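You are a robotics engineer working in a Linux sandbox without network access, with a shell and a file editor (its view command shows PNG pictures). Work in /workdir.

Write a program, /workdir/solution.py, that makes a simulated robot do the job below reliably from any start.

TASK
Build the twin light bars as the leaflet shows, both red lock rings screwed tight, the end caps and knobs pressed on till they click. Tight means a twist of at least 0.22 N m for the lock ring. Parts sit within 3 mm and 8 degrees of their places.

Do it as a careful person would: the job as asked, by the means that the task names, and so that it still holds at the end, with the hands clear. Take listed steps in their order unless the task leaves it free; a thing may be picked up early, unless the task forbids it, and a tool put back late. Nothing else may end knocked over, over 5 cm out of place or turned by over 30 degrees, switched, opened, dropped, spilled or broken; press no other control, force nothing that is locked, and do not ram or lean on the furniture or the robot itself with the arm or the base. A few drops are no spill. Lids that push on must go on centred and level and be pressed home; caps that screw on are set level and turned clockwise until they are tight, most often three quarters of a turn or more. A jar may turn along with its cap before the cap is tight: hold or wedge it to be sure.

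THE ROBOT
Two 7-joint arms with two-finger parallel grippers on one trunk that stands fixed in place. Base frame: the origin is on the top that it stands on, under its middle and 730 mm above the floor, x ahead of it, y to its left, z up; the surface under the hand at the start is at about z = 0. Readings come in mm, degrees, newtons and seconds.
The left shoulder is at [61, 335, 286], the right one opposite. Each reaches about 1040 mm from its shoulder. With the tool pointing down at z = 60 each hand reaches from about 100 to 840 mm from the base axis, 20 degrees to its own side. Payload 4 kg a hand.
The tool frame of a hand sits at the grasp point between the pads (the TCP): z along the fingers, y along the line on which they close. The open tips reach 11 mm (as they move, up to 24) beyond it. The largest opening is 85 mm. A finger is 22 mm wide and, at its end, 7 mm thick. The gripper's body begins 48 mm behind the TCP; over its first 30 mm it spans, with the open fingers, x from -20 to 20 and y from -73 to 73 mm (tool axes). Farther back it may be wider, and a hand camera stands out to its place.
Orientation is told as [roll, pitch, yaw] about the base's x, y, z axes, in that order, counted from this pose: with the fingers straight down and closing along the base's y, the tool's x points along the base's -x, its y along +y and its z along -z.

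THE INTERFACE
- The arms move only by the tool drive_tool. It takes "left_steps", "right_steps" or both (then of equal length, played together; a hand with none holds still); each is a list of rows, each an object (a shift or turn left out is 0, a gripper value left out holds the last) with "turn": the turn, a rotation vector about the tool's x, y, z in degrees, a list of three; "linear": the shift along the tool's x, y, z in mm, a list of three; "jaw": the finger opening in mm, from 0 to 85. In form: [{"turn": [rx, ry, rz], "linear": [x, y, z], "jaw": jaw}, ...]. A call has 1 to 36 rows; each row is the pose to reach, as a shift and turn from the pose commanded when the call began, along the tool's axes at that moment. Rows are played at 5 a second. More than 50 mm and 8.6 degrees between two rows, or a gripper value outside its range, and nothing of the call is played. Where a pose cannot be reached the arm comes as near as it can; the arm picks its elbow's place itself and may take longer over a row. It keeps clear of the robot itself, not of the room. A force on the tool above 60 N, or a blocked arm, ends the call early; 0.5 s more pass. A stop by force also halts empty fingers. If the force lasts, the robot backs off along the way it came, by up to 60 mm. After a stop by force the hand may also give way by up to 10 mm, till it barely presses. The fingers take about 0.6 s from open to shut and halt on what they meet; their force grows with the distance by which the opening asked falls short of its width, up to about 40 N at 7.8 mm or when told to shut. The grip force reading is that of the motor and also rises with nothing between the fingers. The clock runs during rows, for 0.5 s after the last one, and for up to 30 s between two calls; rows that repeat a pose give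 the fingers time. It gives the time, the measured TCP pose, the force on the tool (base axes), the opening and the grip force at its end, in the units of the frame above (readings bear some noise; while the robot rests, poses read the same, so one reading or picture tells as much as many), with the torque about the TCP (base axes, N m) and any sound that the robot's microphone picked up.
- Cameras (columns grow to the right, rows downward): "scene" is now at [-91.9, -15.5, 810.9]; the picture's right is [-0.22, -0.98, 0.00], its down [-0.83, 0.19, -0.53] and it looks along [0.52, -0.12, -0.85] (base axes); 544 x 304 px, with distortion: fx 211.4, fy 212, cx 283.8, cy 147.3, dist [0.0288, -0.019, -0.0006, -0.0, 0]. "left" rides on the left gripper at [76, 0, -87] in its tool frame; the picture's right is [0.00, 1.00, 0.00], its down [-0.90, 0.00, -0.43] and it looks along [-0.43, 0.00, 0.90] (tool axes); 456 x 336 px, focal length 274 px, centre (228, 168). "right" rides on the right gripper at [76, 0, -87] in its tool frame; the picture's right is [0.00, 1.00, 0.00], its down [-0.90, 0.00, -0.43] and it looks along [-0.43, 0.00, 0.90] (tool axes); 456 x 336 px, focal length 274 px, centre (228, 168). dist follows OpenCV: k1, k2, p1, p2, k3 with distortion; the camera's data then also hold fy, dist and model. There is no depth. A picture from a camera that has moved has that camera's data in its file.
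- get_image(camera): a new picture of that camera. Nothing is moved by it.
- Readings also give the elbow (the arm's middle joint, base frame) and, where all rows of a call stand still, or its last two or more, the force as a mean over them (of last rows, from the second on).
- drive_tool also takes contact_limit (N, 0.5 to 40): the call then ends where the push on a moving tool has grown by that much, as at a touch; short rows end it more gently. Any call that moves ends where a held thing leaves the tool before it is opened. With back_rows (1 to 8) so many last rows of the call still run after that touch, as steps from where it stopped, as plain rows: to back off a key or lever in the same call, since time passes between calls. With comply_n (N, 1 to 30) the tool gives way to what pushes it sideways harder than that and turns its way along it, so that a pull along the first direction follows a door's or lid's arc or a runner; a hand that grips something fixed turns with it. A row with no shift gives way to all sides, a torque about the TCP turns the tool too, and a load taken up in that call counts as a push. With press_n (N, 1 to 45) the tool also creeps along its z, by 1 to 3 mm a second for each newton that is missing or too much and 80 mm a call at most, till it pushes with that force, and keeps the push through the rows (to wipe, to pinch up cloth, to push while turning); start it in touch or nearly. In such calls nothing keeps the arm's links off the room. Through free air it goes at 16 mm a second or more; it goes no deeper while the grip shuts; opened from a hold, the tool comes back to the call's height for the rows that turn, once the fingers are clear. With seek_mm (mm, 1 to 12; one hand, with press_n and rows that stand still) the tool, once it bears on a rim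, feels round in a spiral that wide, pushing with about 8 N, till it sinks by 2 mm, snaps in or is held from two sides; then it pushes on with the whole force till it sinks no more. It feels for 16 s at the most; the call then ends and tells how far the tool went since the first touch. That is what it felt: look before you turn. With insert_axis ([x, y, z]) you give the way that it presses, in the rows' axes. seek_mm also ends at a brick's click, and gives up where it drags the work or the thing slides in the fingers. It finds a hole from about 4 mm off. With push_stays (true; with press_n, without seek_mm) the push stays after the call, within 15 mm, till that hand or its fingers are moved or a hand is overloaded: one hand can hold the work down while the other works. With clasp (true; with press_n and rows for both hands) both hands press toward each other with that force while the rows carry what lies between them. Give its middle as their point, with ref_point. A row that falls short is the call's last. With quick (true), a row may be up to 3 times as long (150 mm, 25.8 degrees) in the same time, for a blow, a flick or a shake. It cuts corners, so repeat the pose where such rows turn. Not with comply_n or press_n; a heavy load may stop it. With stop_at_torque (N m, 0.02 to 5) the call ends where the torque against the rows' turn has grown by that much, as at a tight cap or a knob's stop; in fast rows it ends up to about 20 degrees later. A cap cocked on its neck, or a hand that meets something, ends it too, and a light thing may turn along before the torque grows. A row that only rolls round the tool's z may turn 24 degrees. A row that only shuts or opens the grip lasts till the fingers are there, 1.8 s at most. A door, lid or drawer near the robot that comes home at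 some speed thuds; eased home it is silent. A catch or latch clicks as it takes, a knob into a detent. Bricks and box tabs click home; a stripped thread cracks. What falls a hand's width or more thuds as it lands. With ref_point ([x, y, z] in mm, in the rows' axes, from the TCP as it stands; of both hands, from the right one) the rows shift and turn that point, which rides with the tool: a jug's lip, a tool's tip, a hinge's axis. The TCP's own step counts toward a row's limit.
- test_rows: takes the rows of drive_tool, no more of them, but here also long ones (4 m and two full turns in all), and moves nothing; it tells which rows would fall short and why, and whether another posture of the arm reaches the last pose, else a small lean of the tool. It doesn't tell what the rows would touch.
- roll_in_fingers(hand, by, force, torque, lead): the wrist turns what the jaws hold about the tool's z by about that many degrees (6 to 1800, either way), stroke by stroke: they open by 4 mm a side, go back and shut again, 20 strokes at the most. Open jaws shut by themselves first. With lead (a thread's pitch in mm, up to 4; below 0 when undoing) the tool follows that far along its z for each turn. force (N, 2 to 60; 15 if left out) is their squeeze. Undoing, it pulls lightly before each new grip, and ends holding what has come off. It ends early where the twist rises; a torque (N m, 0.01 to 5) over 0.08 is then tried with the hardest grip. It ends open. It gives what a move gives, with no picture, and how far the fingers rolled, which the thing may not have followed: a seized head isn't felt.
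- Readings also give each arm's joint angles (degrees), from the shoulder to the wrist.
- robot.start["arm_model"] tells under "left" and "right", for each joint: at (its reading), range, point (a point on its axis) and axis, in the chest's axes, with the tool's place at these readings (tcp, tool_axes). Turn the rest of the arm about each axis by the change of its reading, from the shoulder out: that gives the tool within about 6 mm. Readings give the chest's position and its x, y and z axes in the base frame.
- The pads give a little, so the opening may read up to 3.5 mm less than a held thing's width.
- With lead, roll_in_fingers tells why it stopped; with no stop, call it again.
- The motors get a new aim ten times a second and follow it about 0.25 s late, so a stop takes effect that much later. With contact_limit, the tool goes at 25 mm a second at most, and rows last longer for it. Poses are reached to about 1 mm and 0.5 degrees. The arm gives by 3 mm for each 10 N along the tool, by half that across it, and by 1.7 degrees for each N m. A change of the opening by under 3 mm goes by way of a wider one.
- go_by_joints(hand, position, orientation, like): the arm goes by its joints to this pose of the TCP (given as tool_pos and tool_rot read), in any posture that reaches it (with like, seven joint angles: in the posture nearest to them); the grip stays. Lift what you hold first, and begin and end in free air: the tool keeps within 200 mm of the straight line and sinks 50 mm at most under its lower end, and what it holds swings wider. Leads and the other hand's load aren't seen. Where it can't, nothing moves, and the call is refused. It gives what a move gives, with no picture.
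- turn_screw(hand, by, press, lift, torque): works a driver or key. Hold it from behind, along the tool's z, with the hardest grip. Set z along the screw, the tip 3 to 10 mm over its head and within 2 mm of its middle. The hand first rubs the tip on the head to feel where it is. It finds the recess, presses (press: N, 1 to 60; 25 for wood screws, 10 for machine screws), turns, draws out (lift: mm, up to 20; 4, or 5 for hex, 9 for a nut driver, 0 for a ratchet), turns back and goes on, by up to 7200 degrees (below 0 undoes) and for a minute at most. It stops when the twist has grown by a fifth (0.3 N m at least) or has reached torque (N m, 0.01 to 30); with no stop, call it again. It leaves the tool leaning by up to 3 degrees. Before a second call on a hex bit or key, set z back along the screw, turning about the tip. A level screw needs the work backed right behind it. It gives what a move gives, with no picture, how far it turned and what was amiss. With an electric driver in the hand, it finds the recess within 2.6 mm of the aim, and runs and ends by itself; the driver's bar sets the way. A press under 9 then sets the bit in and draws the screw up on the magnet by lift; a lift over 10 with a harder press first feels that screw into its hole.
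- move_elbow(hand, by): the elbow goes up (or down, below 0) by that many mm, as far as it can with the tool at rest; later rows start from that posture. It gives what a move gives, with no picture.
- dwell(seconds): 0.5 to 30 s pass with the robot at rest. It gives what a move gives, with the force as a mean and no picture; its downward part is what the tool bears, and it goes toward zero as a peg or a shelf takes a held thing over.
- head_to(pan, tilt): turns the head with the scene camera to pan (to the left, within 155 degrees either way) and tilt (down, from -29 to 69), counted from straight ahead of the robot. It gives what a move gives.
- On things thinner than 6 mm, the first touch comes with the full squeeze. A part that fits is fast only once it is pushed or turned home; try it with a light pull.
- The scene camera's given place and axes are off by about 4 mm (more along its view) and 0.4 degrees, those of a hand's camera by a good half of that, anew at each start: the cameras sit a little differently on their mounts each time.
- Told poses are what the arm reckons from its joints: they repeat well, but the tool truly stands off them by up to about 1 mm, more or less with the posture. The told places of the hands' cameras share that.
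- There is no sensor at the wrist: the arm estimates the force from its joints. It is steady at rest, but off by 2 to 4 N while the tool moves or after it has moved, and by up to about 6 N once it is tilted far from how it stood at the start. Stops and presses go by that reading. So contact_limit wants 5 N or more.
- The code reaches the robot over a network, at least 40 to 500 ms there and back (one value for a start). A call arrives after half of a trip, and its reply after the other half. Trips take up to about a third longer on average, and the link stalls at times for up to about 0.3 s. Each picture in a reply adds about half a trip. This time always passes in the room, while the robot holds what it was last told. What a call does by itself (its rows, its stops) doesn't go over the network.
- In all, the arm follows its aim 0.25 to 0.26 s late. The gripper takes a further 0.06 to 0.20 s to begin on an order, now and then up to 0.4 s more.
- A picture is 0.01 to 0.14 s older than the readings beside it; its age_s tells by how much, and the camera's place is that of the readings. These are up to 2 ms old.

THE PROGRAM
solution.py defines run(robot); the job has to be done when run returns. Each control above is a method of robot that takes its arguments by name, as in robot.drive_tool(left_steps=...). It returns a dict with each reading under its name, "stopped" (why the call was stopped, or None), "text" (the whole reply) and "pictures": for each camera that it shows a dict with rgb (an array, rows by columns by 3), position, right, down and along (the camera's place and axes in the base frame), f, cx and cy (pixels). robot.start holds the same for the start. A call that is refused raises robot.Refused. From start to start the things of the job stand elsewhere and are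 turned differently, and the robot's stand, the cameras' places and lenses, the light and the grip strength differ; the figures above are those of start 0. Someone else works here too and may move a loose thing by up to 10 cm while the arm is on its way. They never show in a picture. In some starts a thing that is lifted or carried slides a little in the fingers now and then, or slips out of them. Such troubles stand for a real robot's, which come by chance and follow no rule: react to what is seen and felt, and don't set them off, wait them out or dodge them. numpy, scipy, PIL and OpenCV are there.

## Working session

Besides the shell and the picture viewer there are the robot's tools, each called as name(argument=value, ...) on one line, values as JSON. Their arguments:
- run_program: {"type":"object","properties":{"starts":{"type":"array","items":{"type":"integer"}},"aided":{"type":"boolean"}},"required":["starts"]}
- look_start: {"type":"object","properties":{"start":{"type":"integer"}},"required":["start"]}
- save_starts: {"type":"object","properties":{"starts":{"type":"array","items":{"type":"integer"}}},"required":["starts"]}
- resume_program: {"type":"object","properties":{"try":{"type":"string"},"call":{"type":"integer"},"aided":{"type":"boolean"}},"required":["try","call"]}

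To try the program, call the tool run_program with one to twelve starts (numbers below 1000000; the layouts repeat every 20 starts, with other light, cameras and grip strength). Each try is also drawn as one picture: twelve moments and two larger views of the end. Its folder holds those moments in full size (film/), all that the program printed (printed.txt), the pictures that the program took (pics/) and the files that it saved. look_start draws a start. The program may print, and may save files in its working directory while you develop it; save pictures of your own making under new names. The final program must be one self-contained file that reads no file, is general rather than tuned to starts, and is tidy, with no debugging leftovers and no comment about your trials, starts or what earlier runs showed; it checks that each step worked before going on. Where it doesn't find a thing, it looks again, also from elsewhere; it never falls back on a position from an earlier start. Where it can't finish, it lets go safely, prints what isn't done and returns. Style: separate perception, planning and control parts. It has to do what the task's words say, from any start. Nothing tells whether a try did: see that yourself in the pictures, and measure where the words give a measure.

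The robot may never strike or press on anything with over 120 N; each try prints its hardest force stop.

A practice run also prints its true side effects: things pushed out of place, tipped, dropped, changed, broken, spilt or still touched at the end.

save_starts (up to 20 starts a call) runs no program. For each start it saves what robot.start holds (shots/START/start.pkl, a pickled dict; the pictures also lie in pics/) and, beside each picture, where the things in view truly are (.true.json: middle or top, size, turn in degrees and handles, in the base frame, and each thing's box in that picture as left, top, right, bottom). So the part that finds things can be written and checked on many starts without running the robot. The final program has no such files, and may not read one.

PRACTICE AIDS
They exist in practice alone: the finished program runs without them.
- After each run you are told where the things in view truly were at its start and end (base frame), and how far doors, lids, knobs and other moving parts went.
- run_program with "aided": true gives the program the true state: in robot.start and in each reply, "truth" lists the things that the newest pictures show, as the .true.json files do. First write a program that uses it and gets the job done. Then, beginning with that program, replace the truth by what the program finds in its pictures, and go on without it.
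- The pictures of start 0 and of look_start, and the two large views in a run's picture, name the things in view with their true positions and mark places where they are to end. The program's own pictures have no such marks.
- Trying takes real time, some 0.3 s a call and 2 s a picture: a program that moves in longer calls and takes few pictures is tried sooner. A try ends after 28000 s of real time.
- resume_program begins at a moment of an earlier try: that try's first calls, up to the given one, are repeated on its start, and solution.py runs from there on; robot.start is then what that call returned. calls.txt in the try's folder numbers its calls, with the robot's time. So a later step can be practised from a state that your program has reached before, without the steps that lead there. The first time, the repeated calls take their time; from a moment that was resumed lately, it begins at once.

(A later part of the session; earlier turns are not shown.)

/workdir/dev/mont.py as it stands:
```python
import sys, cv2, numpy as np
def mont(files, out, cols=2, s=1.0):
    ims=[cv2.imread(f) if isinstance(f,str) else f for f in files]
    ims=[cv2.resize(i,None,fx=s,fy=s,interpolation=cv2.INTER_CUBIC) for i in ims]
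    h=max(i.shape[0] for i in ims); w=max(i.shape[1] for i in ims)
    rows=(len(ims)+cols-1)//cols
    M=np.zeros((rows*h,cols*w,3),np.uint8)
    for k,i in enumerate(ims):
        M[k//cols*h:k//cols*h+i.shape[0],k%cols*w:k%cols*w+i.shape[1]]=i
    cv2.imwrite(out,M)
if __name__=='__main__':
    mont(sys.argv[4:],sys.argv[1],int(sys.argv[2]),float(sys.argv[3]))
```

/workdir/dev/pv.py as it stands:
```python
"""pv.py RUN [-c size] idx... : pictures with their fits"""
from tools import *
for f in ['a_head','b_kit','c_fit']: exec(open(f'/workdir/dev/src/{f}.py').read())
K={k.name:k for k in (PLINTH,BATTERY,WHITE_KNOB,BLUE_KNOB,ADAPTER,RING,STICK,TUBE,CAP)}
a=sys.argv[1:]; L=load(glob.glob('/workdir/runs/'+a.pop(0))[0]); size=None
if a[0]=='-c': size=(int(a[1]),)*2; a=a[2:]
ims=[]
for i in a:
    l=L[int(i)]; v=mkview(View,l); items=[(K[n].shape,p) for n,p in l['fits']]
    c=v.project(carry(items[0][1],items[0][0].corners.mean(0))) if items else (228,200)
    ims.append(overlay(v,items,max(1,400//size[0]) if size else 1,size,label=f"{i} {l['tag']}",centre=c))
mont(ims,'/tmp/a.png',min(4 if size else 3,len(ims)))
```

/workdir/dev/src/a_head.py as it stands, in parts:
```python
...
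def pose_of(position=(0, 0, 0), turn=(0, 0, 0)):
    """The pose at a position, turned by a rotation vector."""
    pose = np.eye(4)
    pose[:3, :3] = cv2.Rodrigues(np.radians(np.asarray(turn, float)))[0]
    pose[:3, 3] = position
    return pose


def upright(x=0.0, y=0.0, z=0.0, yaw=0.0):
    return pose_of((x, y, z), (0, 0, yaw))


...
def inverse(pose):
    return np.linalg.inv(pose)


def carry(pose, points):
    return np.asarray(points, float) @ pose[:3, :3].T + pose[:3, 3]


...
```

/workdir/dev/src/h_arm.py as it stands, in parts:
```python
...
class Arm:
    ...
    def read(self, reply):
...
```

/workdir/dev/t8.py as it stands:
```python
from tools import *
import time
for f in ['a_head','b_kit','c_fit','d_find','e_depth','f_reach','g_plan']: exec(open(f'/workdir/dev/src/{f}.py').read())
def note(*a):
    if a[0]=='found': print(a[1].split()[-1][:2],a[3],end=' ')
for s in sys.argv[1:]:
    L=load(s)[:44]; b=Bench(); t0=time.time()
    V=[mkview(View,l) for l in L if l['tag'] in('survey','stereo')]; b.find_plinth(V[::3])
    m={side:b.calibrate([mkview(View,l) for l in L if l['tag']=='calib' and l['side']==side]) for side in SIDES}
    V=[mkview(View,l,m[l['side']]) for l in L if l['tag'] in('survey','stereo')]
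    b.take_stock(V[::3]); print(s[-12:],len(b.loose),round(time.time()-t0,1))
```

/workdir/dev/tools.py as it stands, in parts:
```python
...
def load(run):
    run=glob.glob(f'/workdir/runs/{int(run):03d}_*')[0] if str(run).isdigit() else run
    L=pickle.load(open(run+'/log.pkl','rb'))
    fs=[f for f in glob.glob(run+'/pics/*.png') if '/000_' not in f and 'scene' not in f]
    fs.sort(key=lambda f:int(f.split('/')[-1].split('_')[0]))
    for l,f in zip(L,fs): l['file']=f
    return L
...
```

run_program(starts=[0,1,2,4,5,6,7,8,10,11,14,17], aided=true)

```text
start 0: the program did not end by itself; ended at 132 s after 93 calls; force stops 0; side effects: none; picture: runs/017_start0/film.png
truly, at the start (base frame, mm): light bar plinth middle [318.0, -47.0, 24.0], turned -90.0 degrees; foot adapter middle [468.0, 33.0, 13.0], turned 54.0 degrees; light stick middle [309.0, 267.0, 54.0], turned 96.0 degrees; diffuser tube middle [380.0, 193.0, 39.0], turned -135.0 degrees; light stick middle [445.0, 261.0, 54.0], turned -17.0 degrees; diffuser tube middle [143.0, 41.0, 39.0], turned -55.0 degrees; foot adapter middle [419.0, -411.0, 13.0], turned 10.0 degrees; light stick middle [318.0, -237.0, 54.0], turned -17.0 degrees; diffuser tube middle [132.0, -229.0, 39.0], turned 47.0 degrees; light stick middle [416.0, -77.0, 54.0], turned -79.0 degrees; diffuser tube middle [469.0, -63.0, 39.0], turned 138.0 degrees; battery pack middle [151.0, -155.0, 15.0], turned 136.0 degrees; lock ring middle [75.0, 103.0, 8.0], turned 114.0 degrees; end cap middle [278.0, 169.0, 10.0], turned 156.0 degrees; blue knob middle [194.0, 0.0, 8.0], turned 28.0 degrees; lock ring middle [396.0, -222.0, 8.0], turned -102.0 degrees
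truly, at the end (base frame, mm): light bar plinth middle [318.0, -47.0, 24.0], turned -90.0 degrees; foot adapter middle [468.0, 33.0, 13.0], turned 54.0 degrees; light stick middle [309.0, 267.0, 54.0], turned 96.0 degrees; diffuser tube middle [380.0, 193.0, 39.0], turned -135.0 degrees; light stick middle [445.0, 261.0, 54.0], turned -17.0 degrees; diffuser tube middle [143.0, 41.0, 39.0], turned -55.0 degrees; foot adapter middle [419.0, -411.0, 13.0], turned 10.0 degrees; light stick middle [318.0, -237.0, 54.0], turned -17.0 degrees; diffuser tube middle [132.0, -229.0, 39.0], turned 47.0 degrees; light stick middle [416.0, -77.0, 54.0], turned -79.0 degrees; diffuser tube middle [469.0, -63.0, 39.0], turned 138.0 degrees; battery pack middle [151.0, -155.0, 15.0], turned 136.0 degrees; lock ring middle [75.0, 103.0, 8.0], turned 114.0 degrees; end cap middle [278.0, 169.0, 10.0], turned 156.0 degrees; blue knob middle [194.0, 0.0, 8.0], turned 28.0 degrees; lock ring middle [396.0, -222.0, 8.0], turned -102.0 degrees

start 1: the program ran to its end; ended at 520 s after 314 calls; force stops 0; side effects: none; picture: runs/017_start1/film.png
truly, at the start (base frame, mm): light bar plinth middle [307.0, 20.0, 24.0], turned -90.0 degrees; foot adapter middle [434.0, -96.0, 13.0], turned -97.0 degrees; light stick middle [584.0, 255.0, 54.0], turned 5.0 degrees; diffuser tube middle [204.0, 135.0, 39.0], turned -161.0 degrees; light stick middle [355.0, 198.0, 54.0], turned 141.0 degrees; diffuser tube middle [183.0, 228.0, 39.0], turned -139.0 degrees; foot adapter middle [102.0, -185.0, 13.0], turned 149.0 degrees; light stick middle [431.0, 26.0, 54.0], turned -43.0 degrees; diffuser tube middle [405.0, 134.0, 39.0], turned -26.0 degrees; light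 stick middle [350.0, -274.0, 54.0], turned 156.0 degrees; diffuser tube middle [159.0, -29.0, 39.0], turned 39.0 degrees; battery pack middle [122.0, 37.0, 15.0], turned 162.0 degrees; lock ring middle [465.0, 211.0, 8.0], turned -29.0 degrees; end cap middle [337.0, 291.0, 10.0], turned 15.0 degrees; blue knob middle [455.0, -34.0, 8.0], turned -70.0 degrees; lock ring middle [414.0, -191.0, 8.0], turned -13.0 degrees
truly, at the end (base frame, mm): light bar plinth middle [307.0, 20.0, 24.0], turned -90.0 degrees; foot adapter middle [308.0, 114.0, 53.0], turned -91.0 degrees; light stick middle [584.0, 255.0, 54.0], turned 5.0 degrees; diffuser tube middle [204.0, 135.0, 39.0], turned -161.0 degrees; light stick middle [355.0, 198.0, 54.0], turned 141.0 degrees; diffuser tube middle [183.0, 228.0, 39.0], turned -139.0 degrees; foot adapter middle [281.0, -68.0, 41.0], turned 163.0 degrees; light stick middle [431.0, 26.0, 54.0], turned -43.0 degrees; diffuser tube middle [405.0, 134.0, 39.0], turned -26.0 degrees; light stick middle [350.0, -274.0, 54.0], turned 156.0 degrees; diffuser tube middle [159.0, -29.0, 39.0], turned 39.0 degrees; battery pack middle [324.0, 19.0, 27.0], turned -90.0 degrees; lock ring middle [465.0, 211.0, 8.0], turned -29.0 degrees; end cap middle [337.0, 291.0, 10.0], turned 15.0 degrees; blue knob middle [282.0, 48.0, 37.0], turned -141.0 degrees; lock ring middle [414.0, -191.0, 8.0], turned -13.0 degrees
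SETBACK stopped in row 7 (left hand): the held thing left the tool; the commanded pose is now the measured one
SETBACK the foot adapter slipped out of the fingers
SETBACK no foot adapter is found
SETBACK no foot adapter is found

start 2: the program ran to its end; ended at 249 s after 161 calls; force stops 0; side effects: none; picture: runs/017_start2/film.png
truly, at the start (base frame, mm): light bar plinth middle [327.0, -28.0, 24.0], turned -74.0 degrees; foot adapter middle [186.0, -55.0, 13.0], turned -143.0 degrees; light stick middle [361.0, 243.0, 54.0], turned 73.0 degrees; diffuser tube middle [477.0, 218.0, 39.0], turned -17.0 degrees; light stick middle [353.0, 291.0, 54.0], turned 5.0 degrees; diffuser tube middle [470.0, 69.0, 39.0], turned 149.0 degrees; foot adapter middle [473.0, -133.0, 13.0], turned 159.0 degrees; light stick middle [380.0, -347.0, 54.0], turned -17.0 degrees; diffuser tube middle [173.0, 35.0, 39.0], turned 4.0 degrees; light stick middle [432.0, -218.0, 54.0], turned 92.0 degrees; diffuser tube middle [133.0, -47.0, 39.0], turned 171.0 degrees; battery pack middle [232.0, 154.0, 15.0], turned 171.0 degrees; lock ring middle [396.0, 160.0, 8.0], turned 158.0 degrees; end cap middle [228.0, 291.0, 10.0], turned -87.0 degrees; blue knob middle [229.0, -215.0, 8.0], turned -167.0 degrees; lock ring middle [220.0, -285.0, 8.0], turned 53.0 degrees
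truly, at the end (base frame, mm): light bar plinth middle [327.0, -28.0, 24.0], turned -74.0 degrees; foot adapter middle [186.0, -55.0, 13.0], turned -143.0 degrees; light stick middle [361.0, 243.0, 54.0], turned 73.0 degrees; diffuser tube middle [477.0, 218.0, 39.0], turned -17.0 degrees; light stick middle [353.0, 291.0, 54.0], turned 5.0 degrees; diffuser tube middle [470.0, 69.0, 39.0], turned 149.0 degrees; light stick middle [380.0, -347.0, 54.0], turned -17.0 degrees; diffuser tube middle [173.0, 35.0, 39.0], turned 4.0 degrees; light stick middle [432.0, -218.0, 54.0], turned 92.0 degrees; diffuser tube middle [133.0, -47.0, 39.0], turned 171.0 degrees; battery pack middle [344.0, -24.0, 27.0], turned 107.0 degrees; lock ring middle [396.0, 160.0, 8.0], turned 158.0 degrees; end cap middle [228.0, 291.0, 10.0], turned -87.0 degrees; blue knob middle [296.0, -8.0, 37.0], turned -102.0 degrees; lock ring middle [220.0, -285.0, 8.0], turned 53.0 degrees; end cap middle [402.0, -277.0, 10.0], turned -17.0 degrees
SETBACK the foot adapter is not seen clearly

start 4: the program did not end by itself; ended at 183 s after 94 calls; force stops 0; side effects: none; picture: runs/017_start4/film.png
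truly, at the start (base frame, mm): light bar plinth middle [414.0, -41.0, 24.0], turned -91.0 degrees; foot adapter middle [162.0, 65.0, 13.0], turned -178.0 degrees; light stick middle [120.0, 243.0, 54.0], turned 3.0 degrees; diffuser tube middle [248.0, 232.0, 39.0], turned 28.0 degrees; light stick middle [558.0, 256.0, 54.0], turned 115.0 degrees; diffuser tube middle [273.0, 126.0, 39.0], turned -86.0 degrees; foot adapter middle [457.0, -273.0, 13.0], turned 106.0 degrees; light stick middle [163.0, -147.0, 54.0], turned -177.0 degrees; diffuser tube middle [139.0, -219.0, 39.0], turned -139.0 degrees; light stick middle [363.0, -266.0, 54.0], turned 161.0 degrees; diffuser tube middle [262.0, -94.0, 39.0], turned 156.0 degrees; battery pack middle [287.0, 27.0, 15.0], turned 0.0 degrees; lock ring middle [345.0, 155.0, 8.0], turned 102.0 degrees; end cap middle [438.0, 146.0, 10.0], turned 102.0 degrees; blue knob middle [408.0, 246.0, 8.0], turned -30.0 degrees; lock ring middle [269.0, -355.0, 8.0], turned 115.0 degrees
truly, at the end (base frame, mm): light bar plinth middle [414.0, -41.0, 24.0], turned -91.0 degrees; foot adapter middle [162.0, 65.0, 13.0], turned -178.0 degrees; light stick middle [120.0, 243.0, 54.0], turned 3.0 degrees; diffuser tube middle [248.0, 232.0, 39.0], turned 28.0 degrees; light stick middle [558.0, 256.0, 54.0], turned 115.0 degrees; diffuser tube middle [273.0, 126.0, 39.0], turned -86.0 degrees; foot adapter middle [457.0, -273.0, 13.0], turned 106.0 degrees; light stick middle [163.0, -147.0, 54.0], turned -177.0 degrees; diffuser tube middle [139.0, -219.0, 39.0], turned -139.0 degrees; light stick middle [363.0, -266.0, 54.0], turned 161.0 degrees; diffuser tube middle [262.0, -94.0, 39.0], turned 156.0 degrees; battery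 pack middle [287.0, 27.0, 15.0], turned 0.0 degrees; lock ring middle [345.0, 155.0, 8.0], turned 102.0 degrees; end cap middle [438.0, 146.0, 10.0], turned 102.0 degrees; blue knob middle [408.0, 246.0, 8.0], turned -30.0 degrees; lock ring middle [269.0, -355.0, 8.0], turned 115.0 degrees

start 5: the program did not end by itself; ended at 165 s after 94 calls; force stops 0; side effects: none; picture: runs/017_start5/film.png
truly, at the start (base frame, mm): light bar plinth middle [338.0, -11.0, 24.0], turned -90.0 degrees; foot adapter middle [470.0, 50.0, 13.0], turned 55.0 degrees; light stick middle [232.0, 87.0, 54.0], turned 71.0 degrees; diffuser tube middle [312.0, 235.0, 39.0], turned -166.0 degrees; light stick middle [439.0, 113.0, 54.0], turned -87.0 degrees; diffuser tube middle [476.0, 243.0, 39.0], turned -53.0 degrees; foot adapter middle [310.0, -211.0, 13.0], turned -18.0 degrees; light stick middle [435.0, -365.0, 54.0], turned -31.0 degrees; diffuser tube middle [378.0, -195.0, 39.0], turned -179.0 degrees; light stick middle [481.0, -85.0, 54.0], turned 4.0 degrees; diffuser tube middle [250.0, -252.0, 39.0], turned 177.0 degrees; battery pack middle [128.0, 205.0, 15.0], turned 91.0 degrees; lock ring middle [437.0, 174.0, 8.0], turned 99.0 degrees; end cap middle [434.0, -1.0, 10.0], turned -94.0 degrees; blue knob middle [222.0, -150.0, 8.0], turned -168.0 degrees; lock ring middle [378.0, -260.0, 8.0], turned -52.0 degrees
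truly, at the end (base frame, mm): light bar plinth middle [338.0, -11.0, 24.0], turned -90.0 degrees; foot adapter middle [470.0, 50.0, 13.0], turned 55.0 degrees; light stick middle [232.0, 87.0, 54.0], turned 71.0 degrees; diffuser tube middle [312.0, 235.0, 39.0], turned -166.0 degrees; light stick middle [439.0, 113.0, 54.0], turned -87.0 degrees; diffuser tube middle [476.0, 243.0, 39.0], turned -53.0 degrees; foot adapter middle [310.0, -211.0, 13.0], turned -18.0 degrees; light stick middle [435.0, -365.0, 54.0], turned -31.0 degrees; diffuser tube middle [378.0, -195.0, 39.0], turned -179.0 degrees; light stick middle [481.0, -85.0, 54.0], turned 4.0 degrees; diffuser tube middle [250.0, -252.0, 39.0], turned 177.0 degrees; battery pack middle [128.0, 205.0, 15.0], turned 91.0 degrees; lock ring middle [437.0, 174.0, 8.0], turned 99.0 degrees; end cap middle [434.0, -1.0, 10.0], turned -94.0 degrees; blue knob middle [222.0, -150.0, 8.0], turned -168.0 degrees; lock ring middle [378.0, -260.0, 8.0], turned -52.0 degrees

start 6: the program did not end by itself; ended at 128 s after 94 calls; force stops 0; side effects: none; picture: runs/017_start6/film.png
truly, at the start (base frame, mm): light bar plinth middle [263.0, -36.0, 24.0], turned -79.0 degrees; foot adapter middle [369.0, -72.0, 13.0], turned 27.0 degrees; light stick middle [243.0, 177.0, 54.0], turned -65.0 degrees; diffuser tube middle [435.0, 264.0, 39.0], turned 75.0 degrees; light stick middle [215.0, 278.0, 54.0], turned -143.0 degrees; diffuser tube middle [148.0, 46.0, 39.0], turned 81.0 degrees; foot adapter middle [442.0, -250.0, 13.0], turned 76.0 degrees; light stick middle [391.0, 37.0, 54.0], turned 69.0 degrees; diffuser tube middle [385.0, -166.0, 39.0], turned -25.0 degrees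; light stick middle [135.0, -113.0, 54.0], turned 89.0 degrees; diffuser tube middle [252.0, -362.0, 39.0], turned 120.0 degrees; battery pack middle [43.0, -213.0, 15.0], turned 96.0 degrees; lock ring middle [112.0, 192.0, 8.0], turned 161.0 degrees; end cap middle [418.0, 129.0, 10.0], turned 160.0 degrees; blue knob middle [448.0, 24.0, 8.0], turned 89.0 degrees; lock ring middle [154.0, -175.0, 8.0], turned 86.0 degrees
truly, at the end (base frame, mm): light bar plinth middle [263.0, -36.0, 24.0], turned -79.0 degrees; foot adapter middle [369.0, -72.0, 13.0], turned 27.0 degrees; light stick middle [243.0, 177.0, 54.0], turned -65.0 degrees; diffuser tube middle [435.0, 264.0, 39.0], turned 75.0 degrees; light stick middle [215.0, 278.0, 54.0], turned -143.0 degrees; diffuser tube middle [148.0, 46.0, 39.0], turned 81.0 degrees; foot adapter middle [442.0, -250.0, 13.0], turned 76.0 degrees; light stick middle [391.0, 37.0, 54.0], turned 69.0 degrees; diffuser tube middle [385.0, -166.0, 39.0], turned -25.0 degrees; light stick middle [135.0, -113.0, 54.0], turned 89.0 degrees; diffuser tube middle [252.0, -362.0, 39.0], turned 120.0 degrees; battery pack middle [43.0, -213.0, 15.0], turned 96.0 degrees; lock ring middle [112.0, 192.0, 8.0], turned 161.0 degrees; end cap middle [418.0, 129.0, 10.0], turned 160.0 degrees; lock ring middle [154.0, -175.0, 8.0], turned 86.0 degrees; end cap middle [385.0, -305.0, 10.0], turned 162.0 degrees

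start 7: the program ran to its end; ended at 282 s after 179 calls; force stops 0; side effects: bars plinth is still touched; bars blue knob is still touched; picture: runs/017_start7/film.png
truly, at the start (base frame, mm): light bar plinth middle [345.0, -35.0, 24.0], turned -94.0 degrees; foot adapter middle [232.0, 260.0, 13.0], turned -82.0 degrees; light stick middle [446.0, -45.0, 54.0], turned 147.0 degrees; diffuser tube middle [487.0, 128.0, 39.0], turned 129.0 degrees; light stick middle [486.0, 215.0, 54.0], turned -164.0 degrees; diffuser tube middle [488.0, 26.0, 39.0], turned -126.0 degrees; foot adapter middle [249.0, -346.0, 13.0], turned 138.0 degrees; light stick middle [450.0, -186.0, 54.0], turned 53.0 degrees; diffuser tube middle [481.0, -111.0, 39.0], turned 94.0 degrees; light stick middle [446.0, -251.0, 54.0], turned 153.0 degrees; diffuser tube middle [213.0, -143.0, 39.0], turned -41.0 degrees; battery pack middle [190.0, -66.0, 15.0], turned 53.0 degrees; lock ring middle [157.0, 233.0, 8.0], turned 1.0 degrees; end cap middle [309.0, 232.0, 10.0], turned -142.0 degrees; blue knob middle [395.0, 229.0, 8.0], turned 130.0 degrees; lock ring middle [171.0, -221.0, 8.0], turned 123.0 degrees
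truly, at the end (base frame, mm): light bar plinth middle [345.0, -35.0, 24.0], turned -94.0 degrees; foot adapter middle [232.0, 260.0, 13.0], turned -82.0 degrees; diffuser tube middle [487.0, 128.0, 39.0], turned 129.0 degrees; light stick middle [486.0, 215.0, 54.0], turned -164.0 degrees; diffuser tube middle [488.0, 26.0, 39.0], turned -126.0 degrees; foot adapter middle [249.0, -346.0, 13.0], turned 138.0 degrees; light stick middle [450.0, -186.0, 54.0], turned 53.0 degrees; diffuser tube middle [481.0, -111.0, 39.0], turned 94.0 degrees; light stick middle [446.0, -251.0, 54.0], turned 153.0 degrees; diffuser tube middle [213.0, -143.0, 39.0], turned -41.0 degrees; battery pack middle [362.0, -36.0, 27.0], turned 87.0 degrees; lock ring middle [157.0, 233.0, 8.0], turned 1.0 degrees; end cap middle [309.0, 232.0, 10.0], turned -142.0 degrees; blue knob middle [322.0, -5.0, 37.0], turned 12.0 degrees; lock ring middle [171.0, -221.0, 8.0], turned 123.0 degrees; end cap middle [383.0, -225.0, 10.0], turned -122.0 degrees
SETBACK the blue knob does not go onto its seat

start 8: the program ran to its end; ended at 920 s after 437 calls; force stops 0; side effects: none; picture: runs/017_start8/film.png
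truly, at the start (base frame, mm): light bar plinth middle [345.0, -10.0, 24.0], turned -90.0 degrees; foot adapter middle [382.0, 173.0, 13.0], turned 109.0 degrees; light stick middle [59.0, 190.0, 54.0], turned 173.0 degrees; diffuser tube middle [178.0, 299.0, 39.0], turned 97.0 degrees; light stick middle [248.0, 175.0, 54.0], turned -166.0 degrees; diffuser tube middle [463.0, -26.0, 39.0], turned 47.0 degrees; foot adapter middle [258.0, -27.0, 13.0], turned 39.0 degrees; light stick middle [108.0, -153.0, 54.0], turned 13.0 degrees; diffuser tube middle [352.0, -247.0, 39.0], turned 111.0 degrees; light stick middle [299.0, -298.0, 54.0], turned -90.0 degrees; diffuser tube middle [437.0, -92.0, 39.0], turned 38.0 degrees; battery pack middle [209.0, 56.0, 15.0], turned 135.0 degrees; lock ring middle [449.0, 124.0, 8.0], turned -7.0 degrees; end cap middle [254.0, -98.0, 10.0], turned -162.0 degrees; blue knob middle [199.0, -25.0, 8.0], turned -9.0 degrees; lock ring middle [412.0, -193.0, 8.0], turned -77.0 degrees
truly, at the end (base frame, mm): light bar plinth middle [345.0, -10.0, 24.0], turned -90.0 degrees; diffuser tube middle [345.0, -104.0, 205.0], turned -162.0 degrees; light stick middle [345.0, 85.0, 108.0], turned -180.0 degrees; diffuser tube middle [345.0, 85.0, 109.0], turned 47.0 degrees; light stick middle [345.0, -105.0, 108.0], turned 0.0 degrees; diffuser tube middle [345.0, 84.0, 205.0], turned 151.0 degrees; light stick middle [345.0, -105.0, 204.0], turned -90.0 degrees; diffuser tube middle [344.0, -105.0, 109.0], turned 49.0 degrees; battery pack middle [362.0, -10.0, 27.0], turned 90.0 degrees; lock ring middle [345.0, 85.0, 39.0], turned -33.0 degrees; end cap middle [345.0, 85.0, 256.0], turned -52.0 degrees; blue knob middle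 [320.0, 18.0, 37.0], turned 22.0 degrees; lock ring middle [345.0, -105.0, 39.0], turned -45.0 degrees; end cap middle [345.0, -105.0, 256.0], turned -57.0 degrees; white knob middle [320.0, -38.0, 37.0], turned 7.0 degrees; side grip middle [490.0, 500.0, 45.0], turned -90.0 degrees

start 10: the program ran to its end; ended at 946 s after 473 calls; force stops 0; side effects: none; picture: runs/017_start10/film.png
truly, at the start (base frame, mm): light bar plinth middle [348.0, 51.0, 24.0], turned -92.0 degrees; foot adapter middle [254.0, 133.0, 13.0], turned -114.0 degrees; light stick middle [379.0, 298.0, 54.0], turned 100.0 degrees; diffuser tube middle [448.0, 261.0, 39.0], turned 22.0 degrees; light stick middle [461.0, 201.0, 54.0], turned -6.0 degrees; diffuser tube middle [476.0, 62.0, 39.0], turned -27.0 degrees; foot adapter middle [455.0, -101.0, 13.0], turned 72.0 degrees; light stick middle [138.0, 63.0, 54.0], turned -51.0 degrees; diffuser tube middle [335.0, -264.0, 39.0], turned -3.0 degrees; light stick middle [477.0, -18.0, 54.0], turned -177.0 degrees; diffuser tube middle [248.0, -9.0, 39.0], turned 2.0 degrees; battery pack middle [209.0, -187.0, 15.0], turned 124.0 degrees; lock ring middle [251.0, 343.0, 8.0], turned 166.0 degrees; end cap middle [168.0, 155.0, 10.0], turned 72.0 degrees; blue knob middle [191.0, 18.0, 8.0], turned -160.0 degrees; lock ring middle [395.0, -258.0, 8.0], turned 70.0 degrees
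truly, at the end (base frame, mm): light bar plinth middle [348.0, 51.0, 24.0], turned -92.0 degrees; light stick middle [351.0, 145.0, 204.0], turned 89.0 degrees; diffuser tube middle [351.0, 145.0, 109.0], turned 1.0 degrees; light stick middle [351.0, 146.0, 108.0], turned -1.0 degrees; diffuser tube middle [350.0, 145.0, 205.0], turned -29.0 degrees; light stick middle [345.0, -44.0, 204.0], turned -1.0 degrees; diffuser tube middle [345.0, -44.0, 205.0], turned 37.0 degrees; light stick middle [345.0, -44.0, 108.0], turned -92.0 degrees; diffuser tube middle [345.0, -44.0, 109.0], turned -5.0 degrees; battery pack middle [364.0, 50.0, 27.0], turned 88.0 degrees; lock ring middle [345.0, -44.0, 39.0], turned 130.0 degrees; end cap middle [345.0, -44.0, 256.0], turned 41.0 degrees; blue knob middle [324.0, 79.0, 37.0], turned 177.0 degrees; lock ring middle [350.0, 146.0, 39.0], turned 105.0 degrees; end cap middle [351.0, 145.0, 256.0], turned 160.0 degrees; white knob middle [322.0, 23.0, 37.0], turned 100.0 degrees
SETBACK the foot adapter is not where it was

start 11: the program ran to its end; ended at 908 s after 444 calls; force stops 0; side effects: none; picture: runs/017_start11/film.png
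truly, at the start (base frame, mm): light bar plinth middle [345.0, 60.0, 24.0], turned -90.0 degrees; foot adapter middle [197.0, 102.0, 13.0], turned -71.0 degrees; light stick middle [432.0, 104.0, 54.0], turned 57.0 degrees; diffuser tube middle [210.0, 362.0, 39.0], turned 85.0 degrees; light stick middle [125.0, 191.0, 54.0], turned 107.0 degrees; diffuser tube middle [329.0, 283.0, 39.0], turned -30.0 degrees; foot adapter middle [400.0, -161.0, 13.0], turned 168.0 degrees; light stick middle [265.0, -260.0, 54.0], turned 72.0 degrees; diffuser tube middle [463.0, -121.0, 39.0], turned 111.0 degrees; light stick middle [386.0, -258.0, 54.0], turned 37.0 degrees; diffuser tube middle [155.0, -174.0, 39.0], turned -94.0 degrees; battery pack middle [441.0, 294.0, 15.0], turned -21.0 degrees; lock ring middle [468.0, 186.0, 8.0], turned 83.0 degrees; end cap middle [466.0, -41.0, 10.0], turned 134.0 degrees; blue knob middle [483.0, 85.0, 8.0], turned -49.0 degrees; lock ring middle [232.0, -94.0, 8.0], turned 75.0 degrees
truly, at the end (base frame, mm): light bar plinth middle [345.0, 61.0, 24.0], turned -90.0 degrees; light stick middle [345.0, 155.0, 108.0], turned 90.0 degrees; diffuser tube middle [345.0, -35.0, 205.0], turned 115.0 degrees; light stick middle [345.0, 155.0, 204.0], turned -179.0 degrees; diffuser tube middle [345.0, 154.0, 205.0], turned -50.0 degrees; light stick middle [345.0, -35.0, 204.0], turned 90.0 degrees; diffuser tube middle [344.0, 155.0, 109.0], turned 141.0 degrees; light stick middle [345.0, -35.0, 108.0], turned 88.0 degrees; diffuser tube middle [345.0, -35.0, 109.0], turned -64.0 degrees; battery pack middle [362.0, 60.0, 27.0], turned 90.0 degrees; lock ring middle [345.0, 156.0, 39.0], turned -171.0 degrees; end cap middle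 [345.0, 155.0, 256.0], turned 154.0 degrees; blue knob middle [320.0, 88.0, 37.0], turned 101.0 degrees; lock ring middle [345.0, -34.0, 39.0], turned 60.0 degrees; end cap middle [345.0, -35.0, 256.0], turned -74.0 degrees; white knob middle [320.0, 32.0, 37.0], turned 57.0 degrees

start 14: the program ran to its end; ended at 1192 s after 492 calls; force stops 0; side effects: none; picture: runs/017_start14/film.png
truly, at the start (base frame, mm): light bar plinth middle [349.0, 38.0, 24.0], turned 66.0 degrees; foot adapter middle [344.0, 306.0, 13.0], turned -142.0 degrees; light stick middle [285.0, 277.0, 54.0], turned -47.0 degrees; diffuser tube middle [421.0, 223.0, 39.0], turned 91.0 degrees; light stick middle [31.0, 188.0, 54.0], turned 128.0 degrees; diffuser tube middle [192.0, 160.0, 39.0], turned 2.0 degrees; foot adapter middle [140.0, -58.0, 13.0], turned -76.0 degrees; light stick middle [116.0, 63.0, 54.0], turned -122.0 degrees; diffuser tube middle [156.0, -245.0, 39.0], turned 0.0 degrees; light stick middle [404.0, -159.0, 54.0], turned 14.0 degrees; diffuser tube middle [173.0, -325.0, 39.0], turned -41.0 degrees; battery pack middle [193.0, -122.0, 15.0], turned 178.0 degrees; lock ring middle [218.0, 228.0, 8.0], turned 0.0 degrees; end cap middle [117.0, 207.0, 10.0], turned -173.0 degrees; blue knob middle [199.0, 33.0, 8.0], turned -21.0 degrees; lock ring middle [302.0, -224.0, 8.0], turned 159.0 degrees
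truly, at the end (base frame, mm): light bar plinth middle [349.0, 38.0, 24.0], turned 66.0 degrees; light stick middle [363.0, 45.0, 50.0], turned -19.0 degrees; diffuser tube middle [389.0, 124.0, 109.0], turned 66.0 degrees; light stick middle [310.0, -48.0, 204.0], turned -25.0 degrees; diffuser tube middle [310.0, -49.0, 109.0], turned -134.0 degrees; light stick middle [388.0, 124.0, 108.0], turned -116.0 degrees; diffuser tube middle [156.0, -245.0, 39.0], turned 0.0 degrees; light stick middle [310.0, -48.0, 108.0], turned 66.0 degrees; diffuser tube middle [173.0, -325.0, 39.0], turned -41.0 degrees; battery pack middle [334.0, 45.0, 27.0], turned 66.0 degrees; lock ring middle [388.0, 125.0, 39.0], turned -31.0 degrees; end cap middle [117.0, 207.0, 10.0], turned -173.0 degrees; blue knob middle [360.0, 2.0, 37.0], turned 5.0 degrees; lock ring middle [310.0, -48.0, 39.0], turned 150.0 degrees; end cap middle [308.0, -159.0, 10.0], turned -46.0 degrees; white knob middle [383.0, 53.0, 37.0], turned 11.0 degrees
SETBACK the light stick slipped out of the fingers
SETBACK no light stick is found
SETBACK no light stick is found
SETBACK no light stick is found

start 17: the program crashed; ended at 114 s after 77 calls; force stops 0; side effects: none; picture: runs/017_start17/film.png
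truly, at the start (base frame, mm): light bar plinth middle [333.0, 58.0, 24.0], turned 89.0 degrees; foot adapter middle [336.0, 362.0, 13.0], turned 167.0 degrees; light stick middle [475.0, 53.0, 54.0], turned -38.0 degrees; diffuser tube middle [161.0, 342.0, 39.0], turned 56.0 degrees; light stick middle [420.0, 73.0, 54.0], turned 149.0 degrees; diffuser tube middle [470.0, 197.0, 39.0], turned -21.0 degrees; foot adapter middle [224.0, -57.0, 13.0], turned 169.0 degrees; light stick middle [395.0, -123.0, 54.0], turned -177.0 degrees; diffuser tube middle [270.0, -142.0, 39.0], turned 85.0 degrees; light stick middle [219.0, -179.0, 54.0], turned 101.0 degrees; diffuser tube middle [301.0, -207.0, 39.0], turned -142.0 degrees; battery pack middle [217.0, 111.0, 15.0], turned -141.0 degrees; lock ring middle [261.0, 236.0, 8.0], turned 54.0 degrees; end cap middle [409.0, 256.0, 10.0], turned -177.0 degrees; blue knob middle [149.0, 76.0, 8.0], turned 5.0 degrees; lock ring middle [428.0, -11.0, 8.0], turned 76.0 degrees
truly, at the end (base frame, mm): light bar plinth middle [333.0, 58.0, 24.0], turned 89.0 degrees; foot adapter middle [336.0, 362.0, 13.0], turned 167.0 degrees; light stick middle [475.0, 53.0, 54.0], turned -38.0 degrees; diffuser tube middle [161.0, 342.0, 39.0], turned 56.0 degrees; light stick middle [420.0, 73.0, 54.0], turned 149.0 degrees; diffuser tube middle [470.0, 197.0, 39.0], turned -21.0 degrees; foot adapter middle [224.0, -57.0, 13.0], turned 169.0 degrees; light stick middle [395.0, -123.0, 54.0], turned -177.0 degrees; diffuser tube middle [270.0, -142.0, 39.0], turned 85.0 degrees; light stick middle [219.0, -179.0, 54.0], turned 101.0 degrees; diffuser tube middle [301.0, -207.0, 39.0], turned -142.0 degrees; battery pack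 middle [217.0, 111.0, 15.0], turned -141.0 degrees; lock ring middle [261.0, 236.0, 8.0], turned 54.0 degrees; end cap middle [409.0, 256.0, 10.0], turned -177.0 degrees; blue knob middle [149.0, 76.0, 8.0], turned 5.0 degrees; lock ring middle [428.0, -11.0, 8.0], turned 76.0 degrees
Traceback (most recent call last):
  File "solution.py", line 1232, in run
    Builder(robot).build()
    ~~~~~~~~~~~~~~~~~~~~^^
  File "solution.py", line 1211, in build
    self.get_bearings()
    ~~~~~~~~~~~~~~~~~^^
  File "solution.py", line 1071, in get_bearings
    raise Setback("the plinth is not found")
<run_path>.Setback: the plinth is not found
```

```bash
cd /workdir; for s in 0 4 5 6; do ls runs/017_start$s; cat runs/017_start$s/printed.txt; tail -2 runs/017_start$s/calls.txt; done; sed -n 90,100p runs/017_start8/calls.txt; free -m; nproc; cat /sys/fs/cgroup/memory.max /sys/fs/cgroup/memory.events 2>/dev/null; dmesg 2>/dev/null | tail -5
```

```text
calls.txt
film
film.png
pics
printed.txt
solution.py
92 132.0 s drive_tool
93 132.1 s get_image
calls.txt
film
film.png
pics
printed.txt
solution.py
93 181.9 s drive_tool
94 182.4 s get_image
calls.txt
film
film.png
pics
printed.txt
solution.py
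93 164.1 s drive_tool
94 164.6 s get_image
calls.txt
film
film.png
pics
printed.txt
solution.py
93 128.0 s drive_tool
94 128.1 s get_image
90 142.9 s drive_tool
91 143.2 s get_image
92 146.5 s drive_tool
93 150.8 s get_image
94 176.5 s drive_tool
95 176.8 s get_image
96 179.9 s drive_tool
97 180.2 s get_image
98 180.6 s test_rows
99 183.2 s drive_tool
100 183.4 s get_image
               total        used        free      shared  buff/cache   available
Mem:            3984         350        3593          13         261        3634
Swap:              0           0           0
2
```

```bash
cd /workdir; for s in 1 14; do echo == $s; grep -n -B14 -A3 "SETBACK" runs/017_start$s/notes.txt | grep -v found | cut -c1-200 | head -64; done
```

```text
== 1
23-    43 STEP battery pack 144.7 128.6
24-    43 unwind [-83.3  20.9 -83.2  88.2  20.8  89.4  60.4] 31.2 [-0.2  0.  -0.3]
25-    44 locate battery pack [122.5  35.8   0. ] [-0.7 -0.   0. ] 162.4 0.92
26-    44 label [ 0  1  2  3  3  4  4  4  5  5  5  5  5  5  5  6  5  4  3  1 -3 -7 -9 -8 -8 -6 -2  2  4  6  8  9  9 10]
27-    44 plan left 5.1 [122.5  35.8   0. ] [ 3.   9.5 -0. ] 162.44219680194328 [-10.   0.   0.] -90.05529774309869
28-    45 locate battery pack [122.6  36.4   0. ] [0.1 0.6 0. ] 162.3 0.96
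29-    46 locate battery pack [122.5  36.4   0. ] [-0.1 -0.   0. ] 162.3 0.92
30-    46 grip [-0.4  0.5 -0.3] 35.9 23.5 [ 42.1  38.7 -37.1 126.6  27.9  29.8 -81.6]
31-    46 reply stopped in row 7 (left hand): the held thing left the tool; the commanded p [] [ 1.5 -1.4 -1.2]
32:    46 SETBACK stopped in row 7 (left hand): the held thing left the tool; the commanded pose is now the measured one
--
98-    79 plinth [0.5 0.1] -90.1 0.75
99-    80 held [0. 0. 0.] [ 0.   0.  -0.2] 0.73 [-0.5  0.   1.5] [0.  1.8 0.7] 0.75
100-    80 over [ 0.3 -0.6]
101-    80 reply stopped in row 11 (left hand): the force on the tool changed by as much as  [] [-0.3  0.3  0. ]
102-    80 push True 0.1 [-0.3  0.3  0. ] []
103-    81 seated [-0.   0.  -1.2] 0.74
104-    81 STEP foot adapter 372.9 350.3
105-    81 plan left 2.3 [ 102.4 -187.1    0. ] [ 0. -0.  0.] 132.1895018658782 [ 0. -0.  0.] 89.89835722838555
106-    82 locate foot adapter [ 103.  -186.3    0. ] [0.6 0.7 0. ] 55.8 0.61
107-    82 plan left 2.4 [ 103.  -186.3    0. ] [ 0. -0.  0.] 130.8239785425979 [ 0. -0.  0.] 164.89835722838555
108-    83 locate foot adapter [ 102.5 -186.     0. ] [-0.4  0.3  0. ] 58.1 0.61
109-    84 locate foot adapter [ 102.5 -186.2    0. ] [-0.  -0.2  0. ] 58.1 0.56
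110-    84 grip [-0.6  0.5  0. ] 20.7 31.3 [ 63.7  54.2 -38.1  89.8  40.6  50.8 -70. ]
111-    85 held [0.2 0.  0. ] [0.  0.  0.7] 0.37 [ 0.4  0.  -0.1] [0.  0.9 0.6] 0.38
112:    85 SETBACK the foot adapter slipped out of the fingers
125-    99 STEP foot adapter 411.0 427.4
127-    107 miss [-1.1  0.7 -1.8]
140-    113 STEP foot adapter 456.9 473.3
142-    113 miss [-1.   0.7 -1.8]
143-    115 miss [1.4 0.7 1.4]
144-    115 miss [-1.1  0.5  2. ]
== 14
142-    89 over [-0.1  0.1]
143-    89 reply stopped in row 16 (left hand): the force on the tool changed by as much as  [] [-2.3  1.3  1.7]
144-    89 push True -0.2 [-2.3  1.3  1.7] []
145-    90 seated [-0.2  0.   0.2] 0.77
146-    90 STEP light stick 767.3 735.0
147-    90 plan right 2.9 [285.4 276.8   0. ] [ 0. -0.  0.] -143.7177556819527 [ 0. -0.  0.] -114.24711994497808
148-    90 miss [1.8 1.2 0.8]
149-    90 miss [2.  1.3 0.4]
150-    91 locate light stick [285.2 276.4   0. ] [-0.2 -0.5  0. ] 41.8 0.65
151-    91 plan right 2.9 [285.2 276.4   0. ] [ 0. -0.  0.] -138.1671448643678 [ 0. -0.  0.] -114.24711994497808
152-    92 locate light stick [285.3 276.    0. ] [ 0.1 -0.3  0. ] 42.7 0.65
153-    93 locate light stick [285.2 276.1   0. ] [-0.1  0.1  0. ] 42.9 0.71
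154-    93 grip [ 0.1 -0.   0.6] 14.8 40.6 [ 54.1  63.3 -43.8  53.4  39.8  75.2 -46.7]
155-    94 held [-1.4  0.  -0.1] [0.  0.1 0. ] 0.17 [-2.2  0.   1.4] [-0.  -1.2  0. ] 0.18
156:    94 SETBACK the light stick slipped out of the fingers
157-    96 miss [0.1 1.2 1.7]
--
211-    124 plan right 3.2 [ 30.8 188.1   0. ] [ 0. -0.  0.] 36.205922359167744 [ 0. -0.  0.] -114.27638485645558
212-    125 locate light stick [ 30.7 188.1   0. ] [-0.1  0.   0. ] 38.0 0.72
213-    126 locate light stick [ 30.6 188.3   0. ] [-0.1  0.2  0. ] 37.8 0.58
214-    126 grip [0.4 0.3 0.2] 15.2 55.1 [ 60.5  60.1 -66.3  86.7  57.   71.5  82.9]
215-    126 miss [ 2.9  0.2 -0.5]
216-    127 held [-0.   0.   0.1] [-0. -0.  0.] 0.71 [-0.1  0.   0.3] [0. 0. 0.] 0.71
217-    127 plinth [-0.3 -0.2] 65.74 0.73
218-    127 tower [-0.1 -0.2] 0.84
219-    128 held [0. 0. 0.] [-0.  0.  0.] 0.73 [0.  0.  0.2] [0.  0.1 0. ] 0.73
220-    128 over [ 0.4 -0.8]
221-    128 reply stopped in row 16 (right hand): the force on the tool changed by as much as [] [ 0.1 -0.9  0.9]
222-    128 push True 0.2 [ 0.1 -0.9  0.9] []
223-    129 seated [ 0.2 -0.2 -0.4] 0.8
224-    129 STEP light stick 976.5 1014.7
226-    131 unwind [-83.3  21.2 -83.6  88.2  21.1  89.4  59.9] 31.6 [ 0.2 -0.2 -0.4]
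231-    143 STEP light stick 1055.1 1076.2
237-    157 STEP light stick 1112.5 1133.5
```

```bash
cd /workdir; for s in 2 10; do echo == $s; grep -n -B10 -A1 "SETBACK" runs/017_start$s/notes.txt | cut -c1-200 | head -60; done; echo == 7;  tail -52 runs/017_start7/notes.txt | cut -c1-180 | head -32; cd dev; /usr/bin/time -v python3 t8.py /workdir/runs/017_start8 2>&1 | egrep "Maximum res|start8"
```

```text
== 2
62-    59 seated [ 0.1 -0.2  1.8] 0.74
63-    59 STEP foot adapter 241.7 198.1
64-    59 plan left 1.8 [184.9 -55.6   0. ] [ 0. -0.  0.] 161.39490151378564 [ 0. -0.  0.] 151.46156451886057
65-    60 locate foot adapter [184.8 -54.8   0. ] [-0.1  0.8  0. ] 37.9 0.6
66-    60 plan left 1.8 [184.8 -54.8   0. ] [ 0. -0.  0.] 157.87773979389132 [ 0. -0.  0.] 136.4615645188606
67-    61 locate foot adapter [184.7 -55.    0. ] [-0.1 -0.2  0. ] 43.2 0.58
68-    61 plan left 1.8 [184.7 -55.    0. ] [ 0. -0.  0.] 163.18547096364114 [ 0. -0.  0.] 136.4615645188606
69-    62 locate foot adapter [184.9 -54.9   0. ] [0.2 0.2 0. ] 33.0 0.63
70-    62 plan left 2.2 [184.9 -54.9   0. ] [ 0. -0.  0.] 152.95717497515406 [ 0. -0.  0.] 136.4615645188606
71-    63 locate foot adapter [184.7 -55.    0. ] [-0.2 -0.1  0. ] 40.4 0.53
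72:    63 SETBACK the foot adapter is not seen clearly
== 10
57-    57 held [-0.1  0.   0. ] [ 0. -0. -0.] 0.98 [-0.2  0.   0.2] [ 0.  -0.1 -0. ] 0.98
58-    57 plinth [-0.6 -0.5] -91.64 0.77
59-    58 held [ 0.1  0.  -0. ] [-0.  0.  0.] 0.87 [ 0.4  0.  -0.4] [-0. -0.  0.] 0.88
60-    58 over [ 0.  -0.2]
61-    58 reply stopped in row 12 (left hand): the force on the tool changed by as much as  ['snap'] [0.3 1.6 0.1]
62-    58 push True 0.9 [0.3 1.6 0.1] ['snap']
63-    59 seated [ 0.1 -0.1  1.3] 0.71
64-    59 STEP foot adapter 268.2 241.9
65-    59 plan left 1.5 [253.4 134.6   0. ] [ 0. -0.  0.] 129.5653562336548 [ 0. -0.  0.] 148.3568363628135
66-    60 locate foot adapter [253.4 134.6   0. ] [0. 0. 0.] 69.6 0.0
67:    60 SETBACK the foot adapter is not where it was
68-    68 miss [0.1 0.2 2.9]
== 7
    49 STEP white knob 161.8 189.2
    49 plan right 2.8 [185.  161.6   0. ] [ 0. -0.  0.] -100.00000001364347 [ 0. -0.  0.] -173.65187613835224
    50 locate white knob [186.  161.1   0. ] [ 1.  -0.5  0. ] -0.0 0.49
    51 locate white knob [185.7 161.2   0. ] [-0.3  0.1  0. ] -0.0 0.39
    51 grip [ 0.3  0.  -0.1] 19.5 31.4 [ 52.9  53.5 -38.7  92.7  41.5  48.9 -28.5]
    52 held [-0.  0. -0.] [-0. -0.  0.] 0.96 [-0.  0.  0.] [-0.  -0.1  0. ] 0.96
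    52 plinth [0.2 0.1] -93.64 0.82
    53 held [ 0.1  0.  -0. ] [0. 0. 0.] 0.86 [ 0.3  0.  -0.4] [-0.  -0.2  0. ] 0.87
    53 over [-0.6 -0.6]
    53 reply stopped in row 12 (right hand): the force on the tool changed by as much as ['snap'] [ 1.3 -1.5 -0.6]
    53 push True 1.4 [ 1.3 -1.5 -0.6] ['snap']
    54 seated [ 0.1 -0.   0.9] 0.74
    54 STEP blue knob 161.8 209.4
    54 plan left 6.8 [396.  230.1   0. ] [-9.8 -1.7  0. ] -80.0000000064038 [ 4.   9.2 -0. ] 156.36274819359852
    54 miss [ 1.6  0.2 -1.5]
    54 unwind [-83.7  21.1 -83.7  88.2  20.8  89.3  60.4] 31.5 [-0.3 -0.4  0. ]
    55 locate blue knob [395.6 229.2   0. ] [-0.4 -0.9  0. ] -0.0 0.85
    56 locate blue knob [395.3 229.3   0. ] [-0.4  0.1  0. ] -0.0 0.83
    56 grip [-0.  -0.   0.2] 19.9 13.4 [  -7.6   36.4  -20.7  128.3   11.3   13.9 -119.9]
    57 held [-2.6  0.  -0.1] [-0. -0. -0.] 0.44 [-0.6  0.  -3.8] [ 0.  -0.2  0. ] 0.98
    57 plinth [-0.7 -0.2] -94.13 0.75
    58 held [ 0.1  0.  -0.1] [ 0. -0.  0.] 0.87 [ 0.6  0.  -0.7] [ 0.  -0.4  0. ] 0.9
    58 over [ 0.2 -0.4]
    58 reply stopped in row 13 (left hand): the force on the tool changed by as much as  [] [-0.3 -0.6  1.9]
    58 push True 1.5 [-0.3 -0.6  1.9] []
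    58 reply stopped in row 6 (left hand): the force on the tool changed by as much as w [] [ 0.4 -0.8  1.7]
    58 push True 1.4 [ 0.4 -0.8  1.7] []
    59 held [-0.  0. -0.] [ 0. -0.  0.] 0.99 [ 0.   0.  -0.1] [0. 0. 0.] 0.99
    59 plinth [-0.1 -0.1] -94.12 0.74
    60 held [ 0.1  0.  -0. ] [ 0. -0.  0.] 0.91 [ 0.4  0.  -0.5] [ 0.  -0.3  0. ] 0.92
    60 over [0.2 0.3]
    60 reply stopped in row 14 (left hand): the force on the tool changed by as much as  [] [-0.5 -1.5  1. ]
```

```bash
cd /workdir/dev; python3 pv.py '017_start7' -c 130 52 53 56 57 58 59 60 62; cp /tmp/a.png /tmp/b.png; tail -22 ../runs/017_start7/notes.txt | cut -c1-150 | egrep "push|held"; python3 - <<'E'
from tools import *
L=load('/workdir/runs/017_start7')
for i in (52,53,56,57,58,59,60):
    l=L[i]; p=l['pic']
    R=np.transpose([p[k] for k in('right','down','along')]); T=np.eye(4); T[:3,:3]=R; T[:3,3]=p['position']
    exec(open('src/a_head.py').read()); CM=pose_of((75.7, 0, -86.7), (0, -25.49, 0)) @ upright(yaw=90)
    tool=T@inverse(CM)
    print(i,l['width'],[(t['name'],carry(inverse(tool),t['centre']),t.get('size')) for t in l['truth'] if 'knob' in t['name']])
print(L[57]['truth'][0])
E
```

```text
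    60 push True 1.6 [-0.5 -1.5  1. ] []
    60 push True 1.1 [-0.2 -1.2 -0.2] []
    61 held [0. 0. 0.] [0. 0. 0.] 0.99 [-0.   0.   0.1] [ 0. -0.  0.] 0.99
    62 held [ 0.1  0.  -0. ] [ 0. -0.  0.] 0.94 [ 0.3  0.  -0.4] [ 0.  -0.2  0. ] 0.95
    62 push True 1.6 [ 0.1 -1.2  1.5] []
    62 push True 0.9 [ 0.5 -1.2  0.3] []
    63 held [-0.  0.  0.] [ 0. -0.  0.] 0.99 [-0.2  0.   0.2] [ 0.  -0.3  0. ] 0.99
    64 held [ 0.1  0.  -0. ] [ 0. -0.  0.] 0.9 [ 0.1  0.  -0.2] [ 0.  -0.5  0. ] 0.9
    64 push True 0.9 [-1.9 -1.5 -0.8] []
    64 push True 0.9 [-1.7 -1.5 -0.2] []
52 19.5 [('blue knob', array([ 130.88, -278.96,   78.87]), [20.0, 20.0, 16.0])]
53 19.5 [('blue knob', array([ 109.93, -279.51,   62.61]), [20.0, 20.0, 16.0])]
56 35.7 [('blue knob', array([-0.03, -0.33, 21.08]), [20.0, 20.0, 16.0])]
57 19.9 [('blue knob', array([ 0.23,  0.16, 16.72]), [20.0, 20.0, 16.0])]
58 19.9 [('blue knob', array([ 0.18,  0.61, 16.8 ]), [20.0, 20.0, 16.0])]
59 19.9 [('blue knob', array([ 0.07, -0.16, 16.81]), [20.0, 20.0, 16.0])]
60 19.9 [('blue knob', array([ 0.16,  0.29, 16.94]), [20.0, 20.0, 16.0])]
{'name': 'light bar plinth', 'centre': [345.0, -35.0, 24.0], 'size': [260.0, 90.0, 47.0], 'yaw': -94.0, 'tilt': 0, 'foot_top_z': [0.0, 47.0]}
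```

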